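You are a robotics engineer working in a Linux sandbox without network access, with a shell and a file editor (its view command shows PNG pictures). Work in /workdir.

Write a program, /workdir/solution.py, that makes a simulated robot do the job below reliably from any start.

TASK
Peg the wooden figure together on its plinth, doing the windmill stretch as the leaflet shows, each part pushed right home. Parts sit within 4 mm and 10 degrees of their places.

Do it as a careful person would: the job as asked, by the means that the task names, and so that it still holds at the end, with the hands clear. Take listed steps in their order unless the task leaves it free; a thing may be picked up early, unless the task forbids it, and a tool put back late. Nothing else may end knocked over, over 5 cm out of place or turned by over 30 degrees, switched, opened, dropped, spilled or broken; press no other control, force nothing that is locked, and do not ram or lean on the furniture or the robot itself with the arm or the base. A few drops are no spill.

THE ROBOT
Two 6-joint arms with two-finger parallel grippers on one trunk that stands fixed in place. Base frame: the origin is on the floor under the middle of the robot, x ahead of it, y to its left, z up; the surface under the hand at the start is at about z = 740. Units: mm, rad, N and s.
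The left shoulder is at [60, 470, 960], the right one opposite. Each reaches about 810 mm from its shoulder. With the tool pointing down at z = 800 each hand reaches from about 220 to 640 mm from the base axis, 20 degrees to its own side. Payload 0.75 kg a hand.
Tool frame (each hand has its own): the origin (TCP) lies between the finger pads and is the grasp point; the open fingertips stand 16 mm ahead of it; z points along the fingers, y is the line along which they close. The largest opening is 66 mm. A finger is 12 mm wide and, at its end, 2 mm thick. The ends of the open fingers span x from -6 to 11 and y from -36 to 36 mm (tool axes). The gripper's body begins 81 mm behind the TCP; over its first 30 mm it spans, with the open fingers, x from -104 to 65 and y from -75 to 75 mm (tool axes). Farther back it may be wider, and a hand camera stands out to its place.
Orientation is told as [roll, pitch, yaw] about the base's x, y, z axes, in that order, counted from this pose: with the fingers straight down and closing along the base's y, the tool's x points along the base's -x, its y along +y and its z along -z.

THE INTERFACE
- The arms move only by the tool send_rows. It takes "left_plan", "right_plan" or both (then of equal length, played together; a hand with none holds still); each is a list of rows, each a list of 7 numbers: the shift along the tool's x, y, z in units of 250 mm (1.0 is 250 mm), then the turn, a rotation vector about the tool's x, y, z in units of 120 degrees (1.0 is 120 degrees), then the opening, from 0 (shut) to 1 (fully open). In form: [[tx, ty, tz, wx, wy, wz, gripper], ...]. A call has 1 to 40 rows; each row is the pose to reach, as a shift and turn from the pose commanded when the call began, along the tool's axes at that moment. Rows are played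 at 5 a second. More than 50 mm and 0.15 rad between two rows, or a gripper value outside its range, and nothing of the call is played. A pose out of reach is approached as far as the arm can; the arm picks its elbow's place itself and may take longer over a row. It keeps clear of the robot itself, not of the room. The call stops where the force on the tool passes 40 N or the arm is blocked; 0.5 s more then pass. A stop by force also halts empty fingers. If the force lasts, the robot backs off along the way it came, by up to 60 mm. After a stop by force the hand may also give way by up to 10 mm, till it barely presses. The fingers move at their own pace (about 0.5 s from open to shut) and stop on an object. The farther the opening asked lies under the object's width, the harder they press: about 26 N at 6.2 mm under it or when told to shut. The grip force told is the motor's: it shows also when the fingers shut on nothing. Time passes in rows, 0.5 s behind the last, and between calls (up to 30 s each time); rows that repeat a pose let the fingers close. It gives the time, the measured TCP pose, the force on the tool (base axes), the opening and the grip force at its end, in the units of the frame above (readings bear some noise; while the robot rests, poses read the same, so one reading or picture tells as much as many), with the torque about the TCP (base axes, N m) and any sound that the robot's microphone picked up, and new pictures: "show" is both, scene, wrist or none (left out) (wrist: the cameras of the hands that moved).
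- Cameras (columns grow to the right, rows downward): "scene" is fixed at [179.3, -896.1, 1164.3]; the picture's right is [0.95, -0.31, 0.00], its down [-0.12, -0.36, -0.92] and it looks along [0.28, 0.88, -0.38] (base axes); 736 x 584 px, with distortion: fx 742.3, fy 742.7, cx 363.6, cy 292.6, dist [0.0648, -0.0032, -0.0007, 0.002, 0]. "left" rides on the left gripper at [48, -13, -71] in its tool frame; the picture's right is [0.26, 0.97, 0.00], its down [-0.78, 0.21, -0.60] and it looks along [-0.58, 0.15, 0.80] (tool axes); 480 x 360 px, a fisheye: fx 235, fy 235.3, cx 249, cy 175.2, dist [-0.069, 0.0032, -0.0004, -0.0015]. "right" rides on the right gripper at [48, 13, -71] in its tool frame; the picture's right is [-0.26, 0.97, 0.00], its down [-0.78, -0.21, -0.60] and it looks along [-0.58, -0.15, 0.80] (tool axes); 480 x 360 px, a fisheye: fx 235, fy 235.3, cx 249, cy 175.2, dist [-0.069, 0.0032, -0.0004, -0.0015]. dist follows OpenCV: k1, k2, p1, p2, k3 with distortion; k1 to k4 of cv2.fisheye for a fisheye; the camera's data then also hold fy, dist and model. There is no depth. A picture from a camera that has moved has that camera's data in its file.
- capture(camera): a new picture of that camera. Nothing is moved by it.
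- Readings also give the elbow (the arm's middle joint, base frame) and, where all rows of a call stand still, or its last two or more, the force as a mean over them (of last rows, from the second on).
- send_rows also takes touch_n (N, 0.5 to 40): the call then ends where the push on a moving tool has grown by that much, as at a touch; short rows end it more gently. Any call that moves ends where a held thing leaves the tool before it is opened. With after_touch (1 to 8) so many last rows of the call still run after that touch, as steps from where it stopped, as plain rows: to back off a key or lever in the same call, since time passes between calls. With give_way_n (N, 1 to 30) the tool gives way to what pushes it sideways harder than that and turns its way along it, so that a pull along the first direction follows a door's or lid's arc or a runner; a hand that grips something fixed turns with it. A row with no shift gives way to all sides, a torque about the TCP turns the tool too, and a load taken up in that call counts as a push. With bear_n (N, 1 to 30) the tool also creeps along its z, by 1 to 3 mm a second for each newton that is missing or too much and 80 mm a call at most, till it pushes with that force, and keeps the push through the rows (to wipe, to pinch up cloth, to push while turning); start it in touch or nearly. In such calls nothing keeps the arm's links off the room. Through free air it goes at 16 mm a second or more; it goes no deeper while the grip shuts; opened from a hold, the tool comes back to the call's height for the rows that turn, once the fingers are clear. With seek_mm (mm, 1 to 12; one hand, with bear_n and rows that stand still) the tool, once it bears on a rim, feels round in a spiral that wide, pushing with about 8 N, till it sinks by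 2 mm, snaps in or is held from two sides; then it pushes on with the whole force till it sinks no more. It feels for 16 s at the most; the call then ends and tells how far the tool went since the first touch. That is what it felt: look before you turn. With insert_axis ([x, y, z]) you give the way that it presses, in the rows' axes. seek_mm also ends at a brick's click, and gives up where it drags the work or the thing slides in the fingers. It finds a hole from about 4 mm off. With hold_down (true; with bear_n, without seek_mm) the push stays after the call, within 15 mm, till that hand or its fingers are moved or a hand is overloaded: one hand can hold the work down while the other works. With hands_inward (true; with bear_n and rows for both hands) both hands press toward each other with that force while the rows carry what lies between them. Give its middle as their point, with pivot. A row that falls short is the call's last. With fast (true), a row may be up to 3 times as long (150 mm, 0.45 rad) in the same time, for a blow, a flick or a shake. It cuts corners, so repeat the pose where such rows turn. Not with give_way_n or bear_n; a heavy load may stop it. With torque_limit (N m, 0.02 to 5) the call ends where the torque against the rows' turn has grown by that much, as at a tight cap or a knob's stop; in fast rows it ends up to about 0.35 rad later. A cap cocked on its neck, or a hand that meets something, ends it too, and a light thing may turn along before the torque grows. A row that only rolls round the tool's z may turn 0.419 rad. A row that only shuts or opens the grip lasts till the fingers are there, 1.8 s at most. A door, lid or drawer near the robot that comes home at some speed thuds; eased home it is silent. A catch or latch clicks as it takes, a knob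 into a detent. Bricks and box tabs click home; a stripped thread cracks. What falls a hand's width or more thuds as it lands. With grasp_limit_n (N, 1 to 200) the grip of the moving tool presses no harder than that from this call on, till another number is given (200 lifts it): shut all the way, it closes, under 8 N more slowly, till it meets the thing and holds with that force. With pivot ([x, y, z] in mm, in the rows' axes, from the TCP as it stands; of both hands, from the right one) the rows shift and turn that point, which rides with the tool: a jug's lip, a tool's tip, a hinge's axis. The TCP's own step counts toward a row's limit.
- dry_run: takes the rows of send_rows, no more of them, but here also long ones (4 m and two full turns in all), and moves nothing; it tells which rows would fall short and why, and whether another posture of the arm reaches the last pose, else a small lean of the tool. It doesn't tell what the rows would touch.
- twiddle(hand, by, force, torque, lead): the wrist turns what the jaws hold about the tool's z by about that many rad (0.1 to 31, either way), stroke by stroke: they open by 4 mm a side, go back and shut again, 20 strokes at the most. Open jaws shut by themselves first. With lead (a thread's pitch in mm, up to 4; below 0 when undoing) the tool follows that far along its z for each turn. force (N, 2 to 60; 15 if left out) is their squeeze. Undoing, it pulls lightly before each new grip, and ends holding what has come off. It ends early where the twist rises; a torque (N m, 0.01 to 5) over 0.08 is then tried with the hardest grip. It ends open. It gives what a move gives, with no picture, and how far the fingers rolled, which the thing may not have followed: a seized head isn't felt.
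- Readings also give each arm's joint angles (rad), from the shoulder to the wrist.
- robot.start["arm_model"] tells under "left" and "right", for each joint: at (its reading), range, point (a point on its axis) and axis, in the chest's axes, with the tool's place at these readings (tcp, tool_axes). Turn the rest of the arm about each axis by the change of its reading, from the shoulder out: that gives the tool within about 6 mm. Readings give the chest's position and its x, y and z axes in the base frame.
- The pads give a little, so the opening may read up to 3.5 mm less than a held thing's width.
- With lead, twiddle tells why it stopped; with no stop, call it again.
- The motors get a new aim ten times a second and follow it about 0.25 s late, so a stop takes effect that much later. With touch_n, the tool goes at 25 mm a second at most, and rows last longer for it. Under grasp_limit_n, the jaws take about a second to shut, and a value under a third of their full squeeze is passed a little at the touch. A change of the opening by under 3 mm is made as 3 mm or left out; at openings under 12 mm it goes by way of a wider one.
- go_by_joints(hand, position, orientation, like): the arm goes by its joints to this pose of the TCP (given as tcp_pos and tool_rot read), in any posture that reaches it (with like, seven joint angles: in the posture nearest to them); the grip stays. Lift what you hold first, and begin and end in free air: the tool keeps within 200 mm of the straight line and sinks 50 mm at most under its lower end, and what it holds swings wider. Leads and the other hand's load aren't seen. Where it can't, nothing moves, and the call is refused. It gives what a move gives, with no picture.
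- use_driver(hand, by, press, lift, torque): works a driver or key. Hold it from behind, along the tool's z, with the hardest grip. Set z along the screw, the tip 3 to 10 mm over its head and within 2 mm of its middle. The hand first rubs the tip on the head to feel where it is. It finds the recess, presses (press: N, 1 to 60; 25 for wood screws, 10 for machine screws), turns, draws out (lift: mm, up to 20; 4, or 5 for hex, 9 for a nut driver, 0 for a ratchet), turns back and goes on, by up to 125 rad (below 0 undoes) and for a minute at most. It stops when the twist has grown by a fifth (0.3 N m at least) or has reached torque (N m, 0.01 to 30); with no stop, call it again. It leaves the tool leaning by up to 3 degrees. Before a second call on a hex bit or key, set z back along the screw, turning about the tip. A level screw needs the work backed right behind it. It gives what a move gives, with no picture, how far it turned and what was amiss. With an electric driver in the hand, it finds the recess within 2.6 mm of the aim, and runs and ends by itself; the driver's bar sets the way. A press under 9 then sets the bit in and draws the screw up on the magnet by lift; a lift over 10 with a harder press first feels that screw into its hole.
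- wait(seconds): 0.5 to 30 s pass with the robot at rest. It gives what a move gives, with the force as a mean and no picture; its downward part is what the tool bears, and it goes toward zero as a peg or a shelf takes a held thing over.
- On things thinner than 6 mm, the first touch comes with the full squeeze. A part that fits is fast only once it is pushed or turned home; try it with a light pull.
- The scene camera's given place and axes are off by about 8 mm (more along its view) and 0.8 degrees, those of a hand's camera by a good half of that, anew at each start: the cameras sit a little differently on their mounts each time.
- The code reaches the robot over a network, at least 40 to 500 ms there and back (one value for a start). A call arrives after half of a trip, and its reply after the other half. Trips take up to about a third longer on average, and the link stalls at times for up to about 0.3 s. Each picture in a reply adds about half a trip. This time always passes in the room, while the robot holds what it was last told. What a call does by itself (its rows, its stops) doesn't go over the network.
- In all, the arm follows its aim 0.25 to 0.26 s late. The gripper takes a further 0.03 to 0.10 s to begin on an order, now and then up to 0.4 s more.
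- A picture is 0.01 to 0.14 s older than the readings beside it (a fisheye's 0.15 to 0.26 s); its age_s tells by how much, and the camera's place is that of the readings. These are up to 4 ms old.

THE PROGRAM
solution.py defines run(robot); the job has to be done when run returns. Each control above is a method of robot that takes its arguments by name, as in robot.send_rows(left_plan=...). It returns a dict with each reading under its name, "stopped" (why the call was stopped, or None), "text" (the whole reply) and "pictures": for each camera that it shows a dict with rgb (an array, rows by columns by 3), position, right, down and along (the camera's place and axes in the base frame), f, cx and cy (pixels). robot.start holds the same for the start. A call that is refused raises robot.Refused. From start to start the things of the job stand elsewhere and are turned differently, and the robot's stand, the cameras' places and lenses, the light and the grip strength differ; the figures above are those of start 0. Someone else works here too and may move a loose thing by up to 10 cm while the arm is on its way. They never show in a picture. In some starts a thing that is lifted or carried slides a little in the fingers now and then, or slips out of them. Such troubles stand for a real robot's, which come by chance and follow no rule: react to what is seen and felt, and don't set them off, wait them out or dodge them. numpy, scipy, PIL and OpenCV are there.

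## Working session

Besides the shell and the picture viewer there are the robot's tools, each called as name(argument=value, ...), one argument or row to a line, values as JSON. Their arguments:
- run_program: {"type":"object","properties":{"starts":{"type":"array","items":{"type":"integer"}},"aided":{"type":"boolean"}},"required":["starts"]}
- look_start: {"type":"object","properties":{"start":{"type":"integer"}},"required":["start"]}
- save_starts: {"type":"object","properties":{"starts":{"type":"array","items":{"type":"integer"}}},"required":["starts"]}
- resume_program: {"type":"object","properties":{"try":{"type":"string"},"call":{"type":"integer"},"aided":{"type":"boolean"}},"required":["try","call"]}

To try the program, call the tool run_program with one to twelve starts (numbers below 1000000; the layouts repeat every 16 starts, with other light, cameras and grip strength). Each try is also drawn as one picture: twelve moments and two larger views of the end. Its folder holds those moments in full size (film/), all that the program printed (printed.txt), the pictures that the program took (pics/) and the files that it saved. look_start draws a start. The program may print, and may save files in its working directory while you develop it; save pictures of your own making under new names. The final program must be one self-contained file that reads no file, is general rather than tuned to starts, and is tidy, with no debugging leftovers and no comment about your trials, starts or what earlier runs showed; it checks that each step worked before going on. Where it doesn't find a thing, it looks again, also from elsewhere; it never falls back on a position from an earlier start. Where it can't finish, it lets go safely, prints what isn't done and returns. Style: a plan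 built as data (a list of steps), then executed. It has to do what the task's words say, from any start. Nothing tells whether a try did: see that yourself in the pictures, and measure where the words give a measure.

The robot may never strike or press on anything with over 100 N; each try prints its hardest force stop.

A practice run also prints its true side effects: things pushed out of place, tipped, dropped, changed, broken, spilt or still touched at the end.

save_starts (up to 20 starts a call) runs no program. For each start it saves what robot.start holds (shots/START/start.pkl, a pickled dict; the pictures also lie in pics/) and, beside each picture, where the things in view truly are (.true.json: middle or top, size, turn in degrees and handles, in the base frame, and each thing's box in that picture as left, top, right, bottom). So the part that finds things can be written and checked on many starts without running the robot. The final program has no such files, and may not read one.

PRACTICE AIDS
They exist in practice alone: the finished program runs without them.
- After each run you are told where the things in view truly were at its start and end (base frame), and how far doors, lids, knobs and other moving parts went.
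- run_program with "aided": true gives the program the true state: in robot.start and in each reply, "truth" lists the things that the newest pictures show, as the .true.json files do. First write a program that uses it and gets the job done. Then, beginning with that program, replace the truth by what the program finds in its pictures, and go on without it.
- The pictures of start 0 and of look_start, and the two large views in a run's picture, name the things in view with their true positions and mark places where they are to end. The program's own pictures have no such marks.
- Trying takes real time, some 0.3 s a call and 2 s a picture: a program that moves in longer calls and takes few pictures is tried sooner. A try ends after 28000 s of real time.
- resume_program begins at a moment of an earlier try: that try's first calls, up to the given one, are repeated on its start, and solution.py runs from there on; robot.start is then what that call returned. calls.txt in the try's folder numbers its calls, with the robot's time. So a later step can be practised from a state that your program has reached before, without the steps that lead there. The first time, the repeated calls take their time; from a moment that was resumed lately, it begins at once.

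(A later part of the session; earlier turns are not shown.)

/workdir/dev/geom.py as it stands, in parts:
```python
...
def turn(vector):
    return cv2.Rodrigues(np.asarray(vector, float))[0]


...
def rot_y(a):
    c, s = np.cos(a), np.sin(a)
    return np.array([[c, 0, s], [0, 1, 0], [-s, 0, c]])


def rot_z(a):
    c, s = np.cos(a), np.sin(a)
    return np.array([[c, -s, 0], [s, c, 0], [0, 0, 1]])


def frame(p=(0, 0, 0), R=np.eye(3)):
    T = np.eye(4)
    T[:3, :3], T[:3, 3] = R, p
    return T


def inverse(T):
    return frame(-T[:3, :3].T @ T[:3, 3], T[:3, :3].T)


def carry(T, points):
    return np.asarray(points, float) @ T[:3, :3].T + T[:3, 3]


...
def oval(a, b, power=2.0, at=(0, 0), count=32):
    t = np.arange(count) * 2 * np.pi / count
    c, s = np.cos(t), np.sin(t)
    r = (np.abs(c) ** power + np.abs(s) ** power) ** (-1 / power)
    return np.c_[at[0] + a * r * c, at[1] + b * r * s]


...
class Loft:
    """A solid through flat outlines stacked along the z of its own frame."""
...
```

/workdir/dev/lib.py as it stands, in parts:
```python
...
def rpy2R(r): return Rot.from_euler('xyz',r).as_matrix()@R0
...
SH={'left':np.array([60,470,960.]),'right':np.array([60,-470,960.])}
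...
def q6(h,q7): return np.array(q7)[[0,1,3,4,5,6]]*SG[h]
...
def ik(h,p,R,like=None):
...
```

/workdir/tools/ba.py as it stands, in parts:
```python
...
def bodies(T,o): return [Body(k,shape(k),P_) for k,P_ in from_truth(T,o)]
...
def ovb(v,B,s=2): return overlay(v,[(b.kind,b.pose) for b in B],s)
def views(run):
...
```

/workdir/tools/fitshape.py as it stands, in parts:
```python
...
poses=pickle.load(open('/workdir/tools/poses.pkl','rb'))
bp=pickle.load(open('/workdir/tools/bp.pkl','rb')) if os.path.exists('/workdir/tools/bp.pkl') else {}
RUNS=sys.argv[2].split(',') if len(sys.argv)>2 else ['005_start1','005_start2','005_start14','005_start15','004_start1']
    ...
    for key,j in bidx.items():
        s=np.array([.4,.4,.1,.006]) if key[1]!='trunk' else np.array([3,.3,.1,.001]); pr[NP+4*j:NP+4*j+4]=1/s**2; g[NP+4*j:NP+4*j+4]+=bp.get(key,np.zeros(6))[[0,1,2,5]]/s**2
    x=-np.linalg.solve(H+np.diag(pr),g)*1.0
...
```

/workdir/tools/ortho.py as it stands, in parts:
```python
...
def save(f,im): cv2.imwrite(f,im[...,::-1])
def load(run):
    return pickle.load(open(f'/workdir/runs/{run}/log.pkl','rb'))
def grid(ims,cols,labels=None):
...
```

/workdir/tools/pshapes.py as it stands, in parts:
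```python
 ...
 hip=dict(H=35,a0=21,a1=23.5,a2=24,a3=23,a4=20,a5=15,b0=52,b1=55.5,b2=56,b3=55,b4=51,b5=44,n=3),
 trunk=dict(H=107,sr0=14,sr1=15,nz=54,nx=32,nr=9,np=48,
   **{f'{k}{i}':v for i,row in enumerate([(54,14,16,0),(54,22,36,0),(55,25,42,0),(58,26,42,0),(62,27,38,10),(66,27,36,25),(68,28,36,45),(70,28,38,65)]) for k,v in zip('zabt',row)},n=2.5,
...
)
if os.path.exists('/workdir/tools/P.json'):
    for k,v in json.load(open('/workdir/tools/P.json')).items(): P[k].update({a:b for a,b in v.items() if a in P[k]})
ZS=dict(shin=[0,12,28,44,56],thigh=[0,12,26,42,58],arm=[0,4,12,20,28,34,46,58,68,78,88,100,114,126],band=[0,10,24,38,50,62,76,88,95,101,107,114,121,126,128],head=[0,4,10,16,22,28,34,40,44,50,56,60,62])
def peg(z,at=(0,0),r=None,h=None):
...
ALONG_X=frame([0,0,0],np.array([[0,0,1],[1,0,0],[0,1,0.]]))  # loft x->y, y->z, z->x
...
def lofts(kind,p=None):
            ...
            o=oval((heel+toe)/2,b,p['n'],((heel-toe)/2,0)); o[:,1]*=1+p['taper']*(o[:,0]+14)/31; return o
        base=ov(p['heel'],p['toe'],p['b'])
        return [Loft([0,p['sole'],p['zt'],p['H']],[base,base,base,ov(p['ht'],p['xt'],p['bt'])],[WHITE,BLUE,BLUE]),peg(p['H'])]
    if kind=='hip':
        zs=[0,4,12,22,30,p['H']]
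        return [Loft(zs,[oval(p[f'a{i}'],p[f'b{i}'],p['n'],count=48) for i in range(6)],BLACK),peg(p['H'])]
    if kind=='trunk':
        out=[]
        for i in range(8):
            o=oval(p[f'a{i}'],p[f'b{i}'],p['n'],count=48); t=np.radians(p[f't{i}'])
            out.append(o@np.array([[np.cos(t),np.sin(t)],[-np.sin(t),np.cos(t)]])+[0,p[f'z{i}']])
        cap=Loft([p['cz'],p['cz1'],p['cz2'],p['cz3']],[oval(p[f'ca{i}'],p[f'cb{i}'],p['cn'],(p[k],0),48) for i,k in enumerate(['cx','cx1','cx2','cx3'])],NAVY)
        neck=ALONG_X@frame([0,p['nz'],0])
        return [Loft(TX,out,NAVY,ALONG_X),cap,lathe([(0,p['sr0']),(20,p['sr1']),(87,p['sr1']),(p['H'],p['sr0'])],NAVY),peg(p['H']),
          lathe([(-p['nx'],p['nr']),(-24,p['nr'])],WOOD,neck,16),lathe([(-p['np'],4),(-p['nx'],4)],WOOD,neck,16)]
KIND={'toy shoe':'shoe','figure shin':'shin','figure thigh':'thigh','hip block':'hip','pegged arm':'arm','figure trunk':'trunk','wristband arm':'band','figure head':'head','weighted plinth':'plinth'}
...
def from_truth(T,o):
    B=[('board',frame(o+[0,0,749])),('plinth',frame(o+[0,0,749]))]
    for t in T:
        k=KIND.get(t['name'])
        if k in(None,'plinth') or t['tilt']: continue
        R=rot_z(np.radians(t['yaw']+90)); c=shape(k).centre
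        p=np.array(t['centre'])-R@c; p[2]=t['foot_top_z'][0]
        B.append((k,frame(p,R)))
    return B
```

View /workdir/view/a.png

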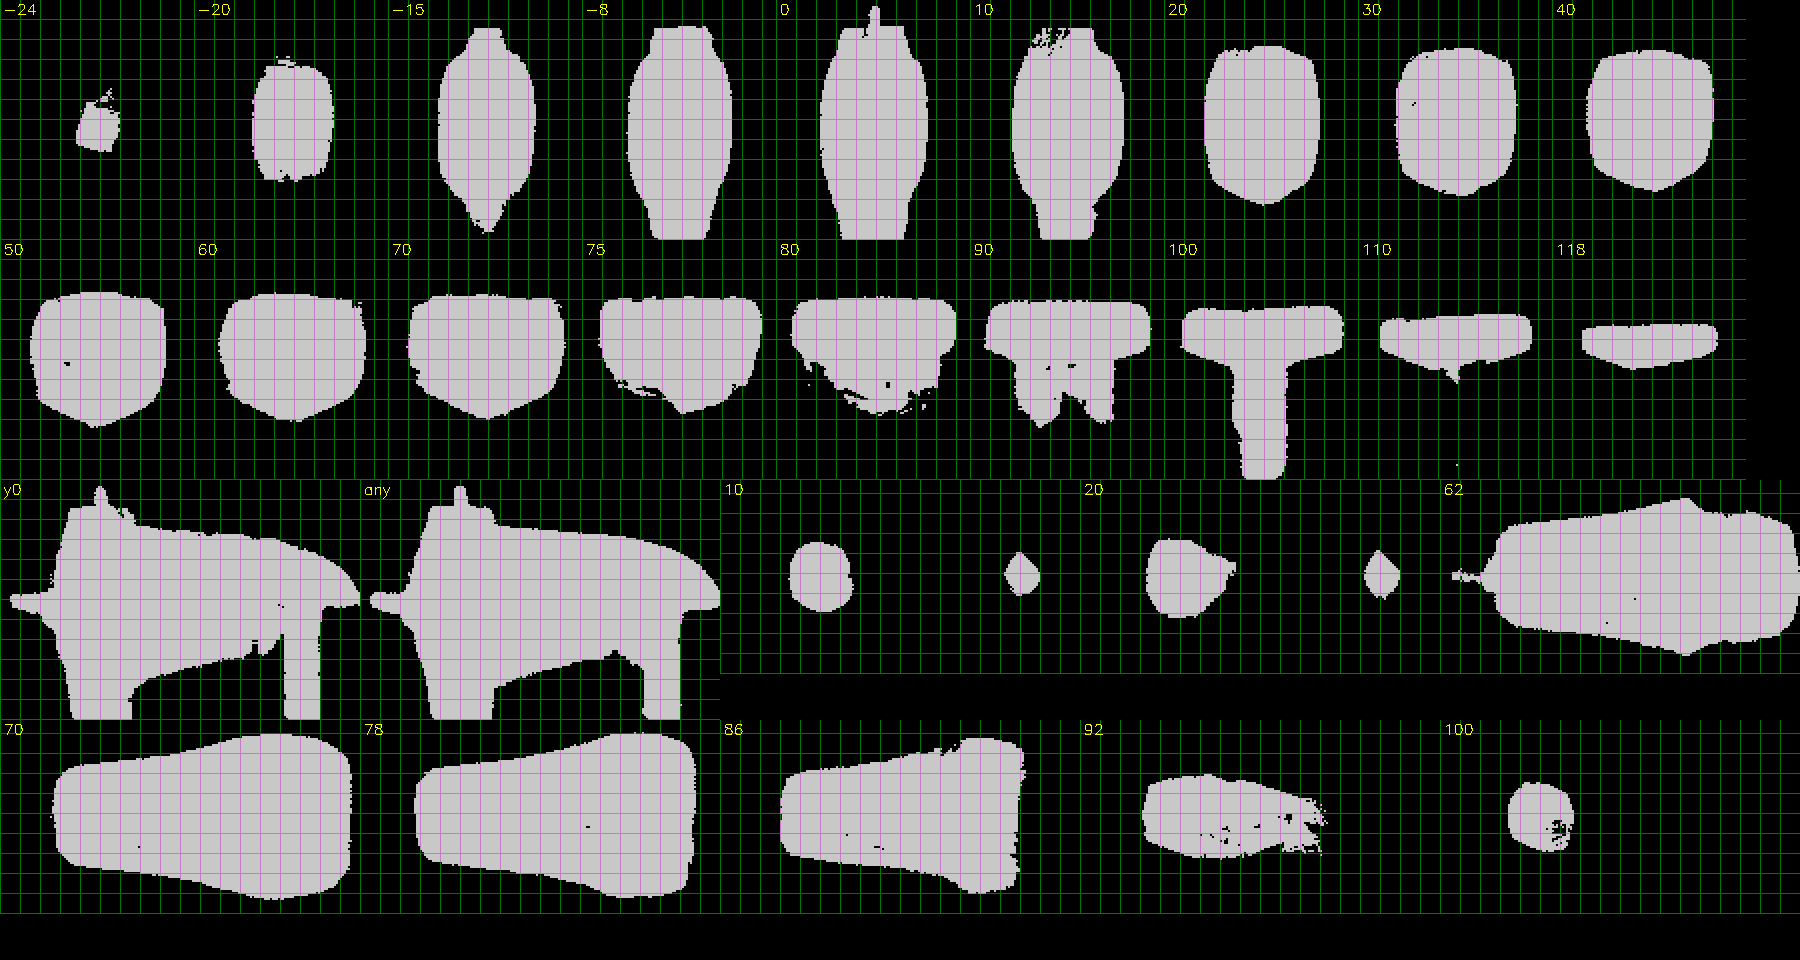

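```bash
cd /workdir; python3 - <<'E'
import re,json
s=open('tools/pshapes.py').read()
a=s.index(" trunk=dict(");b=s.index(")\nif os.path")
s=s[:a]+""" trunk=dict(H=106,sr0=15.6,sr1=17.5,sr2=17,sr3=15.6,nz=57.2,nx=30,nr=8.1,np=46,x0=-23,xe=74,cx0=68,cxe=124,n=2.7,cn=3.2,
   **{f'{k}{i}':v for i,row in enumerate([(44,70,9),(26,88,21),(15,97,26),(17,97,28),(24,95,30),(28,93,34),(33,91,39)]) for k,v in zip('lua',row)},
   **{f'c{k}{i}':v for i,row in enumerate([(60,90,40),(60,89,42),(60,85,40),(60,81,38),(60,76,34),(60,68,24)]) for k,v in zip('lua',row)}),
"""+s[b:]
a=s.index("        out=[]\n        for i in range(8)");b=s.index("        neck=ALONG_X")
s=s[:a]+"""        sec=lambda q,i,n:oval(p[f'{q}a{i}'],(p[f'{q}u{i}']-p[f'{q}l{i}'])/2,n,(0,(p[f'{q}u{i}']+p[f'{q}l{i}'])/2),48)
        TX=[p['x0'],-18,-6,10,30,50,p['xe']]; out=[sec('',i,p['n']) for i in range(7)]
        cap=Loft([p['cx0'],85,100,110,118,p['cxe']],[sec('c',i,p['cn']) for i in range(6)],NAVY,ALONG_X)
"""+s[b:]
s=s.replace("(87,p['sr1']),(p['H'],p['sr0'])","(87,p['sr2']),(p['H'],p['sr3'])").replace("(-24,p['nr'])","(-22,p['nr'])")
s=s.replace("p=np.array(t['centre'])-R@c; p[2]=t['foot_top_z'][0]","p=np.array(t['centre'])-R@(c if k!='trunk' else [38,0,0]); p[2]=t['foot_top_z'][0]")
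s=s.replace("head=[0,4,10,16,22,28,34,40,44,50,56,60,62]","head=[0,4,10,16,22,28,34,40,45,52,57,60,62]")
open('tools/pshapes.py','w').write(s)
P=json.load(open('tools/P.json')); del P['trunk']; json.dump(P,open('tools/P.json','w'))
import pickle; bp=pickle.load(open('tools/bp.pkl','rb')); pickle.dump({k:v for k,v in bp.items() if k[1]!='trunk'},open('tools/bp.pkl','wb'))
E
sed -i 's/np.array(\[3,.3,.1,.001\])/np.array([.1,.1,.1,.001])/' tools/fitshape.py
python3 tools/fitshape.py 5,4,4,3 | tail -14 | grep -v '^\(shin\|thigh\|arm\|band\)'
cat > /tmp/t6.py <<'E'
import sys; sys.path.insert(0,'/workdir/tools')
from ba import *
poses=pickle.load(open('tools/poses.pkl','rb')); ims=[]
for v in views('005_start2'):
    if v.k in (2,9,13,19,29,40):
        v.pose=poses[v.run,v.hand,v.k][0]; ims.append(ovb(v,bodies(v.T,v.o),2.01 if 0 else 2)[::-1,::-1][100:680,180:800])
save('view/a.png',grid(ims,3))
E
python3 /tmp/t6.py
```

```text
4 {'board': 0.21, 'plinth': 0.23, 'shin': 0.3, 'thigh': 0.23, 'arm': 0.29, 'band': 0.25, 'head': 0.25, 'shoe': 0.26, 'hip': 0.24, 'trunk': 0.5}
4 {'board': 0.21, 'plinth': 0.23, 'shin': 0.29, 'thigh': 0.23, 'arm': 0.28, 'band': 0.25, 'head': 0.25, 'shoe': 0.26, 'hip': 0.24, 'trunk': 0.43}
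3 {'board': 0.21, 'plinth': 0.23, 'shin': 0.29, 'thigh': 0.22, 'arm': 0.28, 'band': 0.25, 'head': 0.24, 'shoe': 0.26, 'hip': 0.23, 'trunk': 0.42}
peg {'r': 3.9, 'h': 10.6}
board {'sx0': 15.0, 'sy0': 260.6, 'sx1': 15.2, 'sy1': -250.6, 'sx2': 5.2, 'sy2': -150.6, 'sx3': -75.2, 'sy3': 150.2, 'sx4': -75.0, 'sy4': -250.5, 'sx5': -85.2, 'sy5': 245.4, 'sx6': -90.3, 'sy6': -150.5, 'side': -0.8, 'sr': 3.3, 'sh': 6.4, 'postx': 150.4, 'posty': 175.2, 'postr': 8.7, 'posth': 60.8}
plinth {'h': 15.3, 'mh': 18.2, 'ma': 85.1, 'mb': 64.9, 'fx': 55.0, 'fy': 33.2, 'ax': -45.3, 'fa': 3.8, 'top': 29}
head {'z0': 24.0, 'r0': 7.7, 'r1': 13.7, 'r2': 18.1, 'r3': 20.5, 'r4': 21.4, 'r5': 20.8, 'r6': 19.5, 'r7': 16.7, 'r8': 12.1, 'r9': 10.2, 'r10': 9.9, 'r11': 7.8, 'r12': 4.1}
shoe {'H': 24.1, 'heel': 17.1, 'toe': 45.1, 'b': 15.0, 'n': 2.7, 'zt': 12.6, 'xt': 11.6, 'bt': 11.5, 'ht': 12.7, 'sole': 4.2, 'taper': -0.0}
hip {'H': 34.6, 'a0': 21.9, 'a1': 22.1, 'a2': 22.6, 'a3': 22.9, 'a4': 21.4, 'a5': 20.1, 'b0': 53.9, 'b1': 54.9, 'b2': 55.5, 'b3': 54.6, 'b4': 50.7, 'b5': 44.3, 'n': 3.2}
trunk {'H': 106.3, 'sr0': 15.5, 'sr1': 17.0, 'sr2': 18.3, 'sr3': 15.8, 'nz': 57.4, 'nx': 28.8, 'nr': 7.7, 'np': 44.8, 'x0': -22.6, 'xe': 73.8, 'cx0': 73.0, 'cxe': 124.9, 'n': 3.3, 'cn': 4.3, 'l0': 44.4, 'u0': 71.3, 'a0': 9.4, 'l1': 22.8, 'u1': 90.7, 'a1': 21.8, 'l2': 17.0, 'u2': 95.9, 'a2': 25.0, 'l3': 18.6, 'u3': 97.7, 'a3': 25.4, 'l4': 24.5, 'u4': 95.8, 'a4': 27.5, 'l5': 30.1, 'u5': 93.8, 'a5': 30.3, 'l6': 40.4, 'u6': 93.0, 'a6': 39.9, 'cl0': 60.1, 'cu0': 90.8, 'ca0': 40.7, 'cl1': 60.8, 'cu1': 90.8, 'ca1': 41.4, 'cl2': 60.2, 'cu2': 88.1, 'ca2': 40.9, 'cl3': 60.7, 'cu3': 84.2, 'ca3': 38.5, 'cl4': 60.7, 'cu4': 79.8, 'ca4': 35.3, 'cl5': 60.4, 'cu5': 68.3, 'ca5': 25.3}
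```

View /workdir/view/a.png

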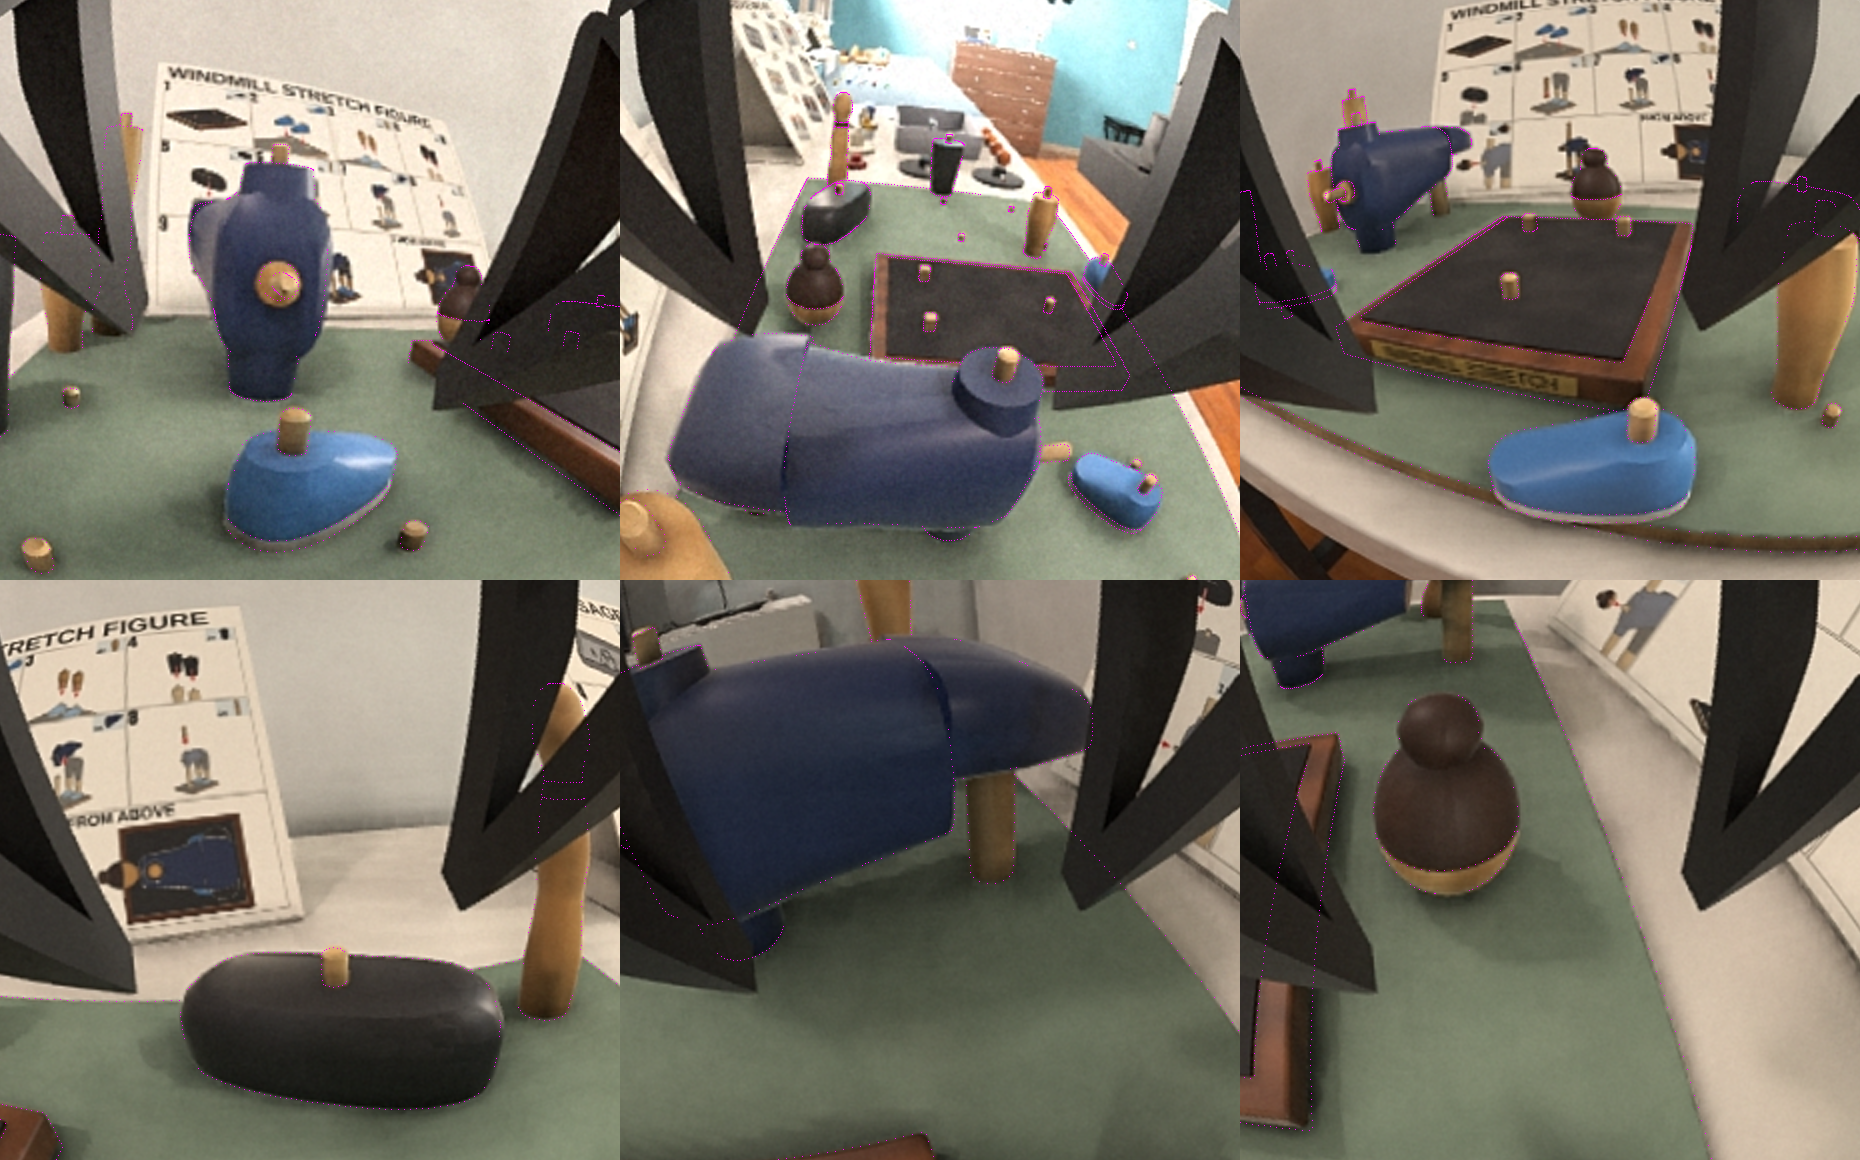

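```bash
cd /workdir; cat > tools/armfit.py <<'E'
import sys; sys.path.insert(0,'/workdir/tools')
from ba import *
import lib
from scipy.optimize import least_squares
poses=pickle.load(open('/workdir/tools/poses.pkl','rb'))
def chain(h,q):
    A=rot_z(q[0]); s=lib.SH[h]; e=s+A@rot_y(q[1]+lib.A1)[:,2]*lib.L1
    B=A@rot_y(q[1]+q[2]); w=e+B[:,2]*300; C=B@rot_z(q[3]); R=C@rot_y(q[4])@rot_z(q[5]); p=w+R[:,2]*lib.L3
    return frame(p,R),np.array([s,s,e,e,w,w]),np.array([[0,0,1],A[:,1],A[:,1],B[:,2],C[:,1],R[:,2]])
def data(run,h):
    L=load(run); out=[]
    for k,l in enumerate(L):
        if (run,h,k) in poses and k>0:
            T,a,b=poses[run,h,k]
            if a<.5*b or a<200: continue
            r=l[2]; pic=r['pictures'][h]; told=frame(pic['position'],np.column_stack([pic[k] for k in('right','down','along')]))
            q=lib.q6(h,r[h+'_joint angles']); qp=lib.q6(h,L[k-1][2][h+'_joint angles']); qc=lib.ik(h,*l[3][h],q)
            out.append(dict(T=T,told=told,q=q,qp=qp,qc=qc,tool=frame(r[h+'_tcp_pos'],lib.rpy2R(r[h+'_tool_rot']))))
    return out
if __name__=='__main__':
  for runs in (['004_start1','005_start1'],['004_start2','005_start2'],['004_start10'],['005_start14'],['005_start15']):
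    for h in('left','right'):
        D=sum([data(r,h) for r in runs],[])
        if len(D)<12: continue
        M=inverse(chain(h,D[0]['q'])[0])@D[0]['told']; M=frame([47.5,13*(1 if h=='right' else -1),-70.3],M[:3,:3])
        def res(x,mode,raw=False):
            out=[]
            for d in D:
                q=d['q']+x[:6]; T,pt,ax=chain(h,d['q'])
                if mode>=1:
                    g=lambda c,m,n:np.r_[np.einsum('ij,ij->i',ax[:n],np.cross(c-pt[:n],[0,0,-m*1e-3])),np.zeros(6-n)]
                    tau=g(carry(T,[0,0,-110]),8,6)+g((pt[2]+pt[4])/2,7,3)+g((pt[1]+pt[2])/2,8,2)
                    q=q+x[12:18]*tau
                if mode>=2: q=q+x[18:24]*np.sign(d['qc']-d['q'] if d['qc'] is not None else 0)
                C=chain(h,q)[0]@M@frame(x[6:9],turn(x[9:12]))
                if mode>=3: C=frame(x[24:27]+lib.SH[h],turn(x[27:30]))@frame(-lib.SH[h])@C
                out.append(gap(d['T'],C))
            out=np.array(out)
            return out if raw else np.r_[(out/[1,1,1,.003,.003,.003]).ravel(),x/np.r_[[.1]*6,[8]*3,[.03]*3,[.05]*6,[.02]*6,[5]*3,[.02]*3]]
        print(runs[0],h,len(D),'raw',np.sqrt((res(np.zeros(30),0,True)**2).mean(0))*[1,1,1,57,57,57])
        for mode in (0,1,2,3):
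            x=least_squares(res,np.zeros(30),args=(mode,),loss='soft_l1').x
            print('  ',mode,np.median(abs(res(x,mode,True)),0)*1.48*[1,1,1,57,57,57],*(['dq',x[:6]*57,'m',x[6:9],x[9:12]*57,'\n        g',x[12:18]*57,'bl',x[18:24]*57] if mode==2 else [x[24:27],x[27:]*57] if mode==3 else []))
E
python3 tools/armfit.py
```

```text
004_start1 left 37 raw [2.65 1.99 2.09 2.96 2.57 3.5 ]
   0 [0.76 0.55 0.75 0.1  0.14 0.06]
   1 [0.74 0.59 0.74 0.1  0.13 0.07]
   2 [0.59 0.7  0.7  0.1  0.12 0.07] dq [-1.15 -0.01  0.2   3.1  -0.36  1.9 ] m [-0.61  2.19 -2.09] [0.38 0.36 0.52] 
        g [-0.    0.   -0.02  0.06 -0.03  0.  ] bl [ 0.02 -0.   -0.01  0.02 -0.01  0.02]
   3 [0.47 0.49 0.66 0.1  0.12 0.06] [ 0.44 -1.34 -1.11] [ 0.29  0.02 -0.04]
004_start1 right 28 raw [1.89 1.12 1.49 1.19 0.74 0.81]
   0 [0.64 0.47 0.76 0.1  0.07 0.1 ]
   1 [0.61 0.36 0.79 0.1  0.07 0.11]
   2 [0.61 0.42 0.83 0.08 0.08 0.09] dq [ 0.45  0.33 -0.3  -1.34  0.63 -0.1 ] m [-1.75 -0.12  0.99] [-0.4  -0.02  0.05] 
        g [ 0.   -0.01 -0.04 -0.01 -0.14  0.  ] bl [0.   0.01 0.   0.04 0.03 0.01]
   3 [0.64 0.51 0.73 0.11 0.07 0.1 ] [ 0.85  0.74 -0.65] [-0.14  0.23  0.02]
004_start2 left 35 raw [1.92 1.96 3.5  2.01 1.77 3.7 ]
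   0 [1.03 1.68 0.95 0.14 0.23 0.14]
   1 [1.07 1.65 0.87 0.17 0.2  0.14]
   2 [1.21 1.58 0.79 0.19 0.13 0.12] dq [ 0.53 -1.06  0.78 -1.94 -0.81 -2.74] m [2.13 1.2  0.97] [ 0.11  0.21 -0.23] 
        g [ 0.    0.02  0.07 -0.11 -0.36  0.  ] bl [ 0.03  0.   -0.02 -0.04 -0.11  0.02]
   3 [0.66 0.78 0.82 0.12 0.12 0.12] [-0.95  2.36 -3.91] [-0.04 -0.5   0.02]
004_start2 right 46 raw [ 4.5  10.51  3.97  1.49  2.38  1.12]
   0 [2.71 3.08 1.85 0.2  0.31 0.18]
   1 [2.51 2.76 1.21 0.22 0.36 0.16]
   2 [2.48 2.5  1.18 0.18 0.38 0.16] dq [ 1.2  -1.17  1.25 -1.36 -2.54  1.4 ] m [ 3.6  -0.03  5.54] [-0.28  0.12  0.08] 
        g [ 0.    0.09 -0.16  0.91  0.73  0.  ] bl [0.03 0.01 0.08 0.09 0.27 0.02]
   3 [0.72 0.77 0.74 0.16 0.21 0.13] [-11.46   0.97   1.61] [-0.    0.19  0.02]
004_start10 left 23 raw [2.26 4.96 2.51 0.89 0.97 0.53]
   0 [0.9  0.97 1.23 0.17 0.17 0.16]
   1 [0.8  0.99 1.13 0.17 0.19 0.15]
   2 [1.06 0.77 0.84 0.18 0.21 0.17] dq [ 0.79  0.57 -2.02 -0.76  1.27  1.2 ] m [-0.78 -1.43  0.07] [-0.18  0.27  0.38] 
        g [-0.   -0.05  0.54 -0.73 -1.1  -0.  ] bl [-0.03 -0.03  0.03 -0.05 -0.07 -0.03]
   3 [1.15 1.27 0.95 0.17 0.21 0.17] [ 4.15 -0.7  -1.99] [-0.31 -0.41  0.02]
004_start10 right 22 raw [4.13 3.98 4.59 0.57 0.53 1.  ]
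   0 [2.67 1.45 1.53 0.16 0.41 0.21]
   1 [2.35 1.46 1.48 0.21 0.35 0.19]
   2 [2.59 1.34 1.22 0.2  0.28 0.19] dq [ 0.28  0.05  2.25 -0.87  0.17  1.24] m [-1.19 -0.95 -6.72] [ 0.17 -0.03  0.17] 
        g [-0.    0.03 -0.76 -0.19  1.74 -0.  ] bl [-0.   -0.02  0.03 -0.08 -0.02  0.03]
   3 [2.2  1.32 1.26 0.22 0.21 0.17] [ 0.16  1.43 -0.9 ] [ 1.04 -0.99  0.01]
005_start14 right 22 raw [5.8  4.2  2.33 1.   0.7  0.92]
   0 [0.79 0.71 0.67 0.11 0.09 0.12]
   1 [0.76 0.86 0.8  0.09 0.1  0.13]
   2 [0.62 0.59 0.58 0.09 0.1  0.15] dq [-0.16 -0.72  0.71  0.67 -1.41  0.46] m [ 4.48 -1.59 -2.9 ] [ 0.06 -0.11 -0.22] 
        g [ 0.   -0.01  0.04  0.51  0.02 -0.  ] bl [-0.13  0.16 -0.03  0.09 -0.12  0.01]
   3 [0.55 0.34 0.34 0.1  0.08 0.09] [-2.85 -1.06 -1.59] [-0.02  0.62 -0.  ]
005_start15 left 12 raw [6.48 4.18 4.02 2.87 1.81 2.45]
   0 [1.08 2.24 0.81 0.12 0.13 0.09]
   1 [0.67 1.48 0.92 0.17 0.14 0.08]
   2 [0.75 1.78 0.6  0.23 0.1  0.08] dq [-0.02  0.51 -0.18  1.35  3.21  1.94] m [ 0.67  5.61 -0.46] [-0.04  0.13  0.28] 
        g [ 0.    0.06 -0.49 -0.3   0.05 -0.  ] bl [ 0.01  0.07 -0.06  0.04 -0.13  0.  ]
   3 [0.51 0.26 0.52 0.12 0.06 0.04] [7.69 0.13 0.81] [ 0.54  0.4  -0.01]
005_start15 right 22 raw [6.15 9.28 2.63 3.82 2.65 2.28]
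   0 [1.53 0.85 1.12 0.19 0.11 0.09]
   1 [1.16 0.54 1.33 0.21 0.09 0.09]
   2 [1.03 0.51 1.18 0.19 0.12 0.07] dq [ 1.99  0.42 -0.47 -5.86  1.67  3.5 ] m [ 2.01  1.75 -4.38] [-0.02 -0.54 -0.14] 
        g [-0.    0.08 -0.29 -0.51 -0.24 -0.  ] bl [ 0.03  0.06  0.04 -0.02  0.07 -0.01]
   3 [0.23 0.29 0.42 0.08 0.06 0.05] [ 2.24  3.93 -0.3 ] [-0.45 -0.04  0.07]
```

```bash
cd /workdir && ls -la . dev tools runs view | head -120
```

```text
.:
total 44
drwxr-xr-x  9 agent agent 4096 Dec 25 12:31 .
drwxr-xr-x 22 root  root  4096 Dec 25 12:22 ..
drwxr-xr-x  3 agent agent 4096 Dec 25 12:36 dev
drwxr-xr-x  2 agent agent 4096 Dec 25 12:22 pics
drwxr-xr-x 11 agent agent 4096 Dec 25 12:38 runs
drwxr-xr-x 18 agent agent 4096 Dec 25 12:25 shots
-rw-r--r--  1 agent agent 2269 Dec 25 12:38 solution.py
drwxr-xr-x  3 agent agent 4096 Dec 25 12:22 start0
drwxr-xr-x  2 agent agent 4096 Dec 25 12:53 tools
drwxr-xr-x  2 agent agent 4096 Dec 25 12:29 view

dev:
total 44
drwxr-xr-x 3 agent agent 4096 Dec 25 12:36 .
drwxr-xr-x 9 agent agent 4096 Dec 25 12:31 ..
drwxr-xr-x 2 agent agent 4096 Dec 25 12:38 __pycache__
-rw-r--r-- 1 agent agent 9003 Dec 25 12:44 cam.py
-rw-r--r-- 1 agent agent 8289 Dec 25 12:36 geom.py
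-rw-r--r-- 1 agent agent 4385 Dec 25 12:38 lib.py

runs:
total 44
drwxr-xr-x 11 agent agent 4096 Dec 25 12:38 .
drwxr-xr-x  9 agent agent 4096 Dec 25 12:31 ..
drwxr-xr-x  3 agent agent 4096 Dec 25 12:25 002_start1
drwxr-xr-x  4 agent agent 4096 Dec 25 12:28 003_start0
drwxr-xr-x  4 agent agent 4096 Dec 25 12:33 004_start1
drwxr-xr-x  4 agent agent 4096 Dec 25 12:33 004_start10
drwxr-xr-x  4 agent agent 4096 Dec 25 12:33 004_start2
drwxr-xr-x  4 agent agent 4096 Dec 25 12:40 005_start1
drwxr-xr-x  4 agent agent 4096 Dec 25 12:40 005_start14
drwxr-xr-x  4 agent agent 4096 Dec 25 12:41 005_start15
drwxr-xr-x  4 agent agent 4096 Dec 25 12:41 005_start2

tools:
total 8304
drwxr-xr-x 2 agent agent    4096 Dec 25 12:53 .
drwxr-xr-x 9 agent agent    4096 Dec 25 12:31 ..
-rw-r--r-- 1 agent agent    2549 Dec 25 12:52 P.json
-rw-r--r-- 1 agent agent    2696 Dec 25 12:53 armfit.py
-rw-r--r-- 1 agent agent    1645 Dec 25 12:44 ba.py
-rw-r--r-- 1 agent agent    5735 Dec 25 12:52 bp.pkl
-rw-r--r-- 1 agent agent    3715 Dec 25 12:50 fitshape.py
-rw-r--r-- 1 agent agent 8380928 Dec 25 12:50 hull.npy
-rw-r--r-- 1 agent agent     725 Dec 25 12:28 mont.py
-rw-r--r-- 1 agent agent    1029 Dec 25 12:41 ortho.py
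-rw-r--r-- 1 agent agent    2325 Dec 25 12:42 ov.py
-rw-r--r-- 1 agent agent   58003 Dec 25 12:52 poses.pkl
-rw-r--r-- 1 agent agent    5184 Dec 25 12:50 pshapes.py
-rw-r--r-- 1 agent agent    1088 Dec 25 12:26 summ.py

view:
total 12856
drwxr-xr-x 2 agent agent    4096 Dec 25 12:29 .
drwxr-xr-x 9 agent agent    4096 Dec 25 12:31 ..
-rw-r--r-- 1 agent agent 2664259 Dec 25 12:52 a.png
-rw-r--r-- 1 agent agent 1463102 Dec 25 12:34 b.png
-rw-r--r-- 1 agent agent 2223235 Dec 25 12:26 sc0.png
-rw-r--r-- 1 agent agent 2213239 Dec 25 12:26 sc1.png
-rw-r--r-- 1 agent agent 2320216 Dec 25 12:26 sc2.png
-rw-r--r-- 1 agent agent 2258081 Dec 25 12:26 sc3.png
```

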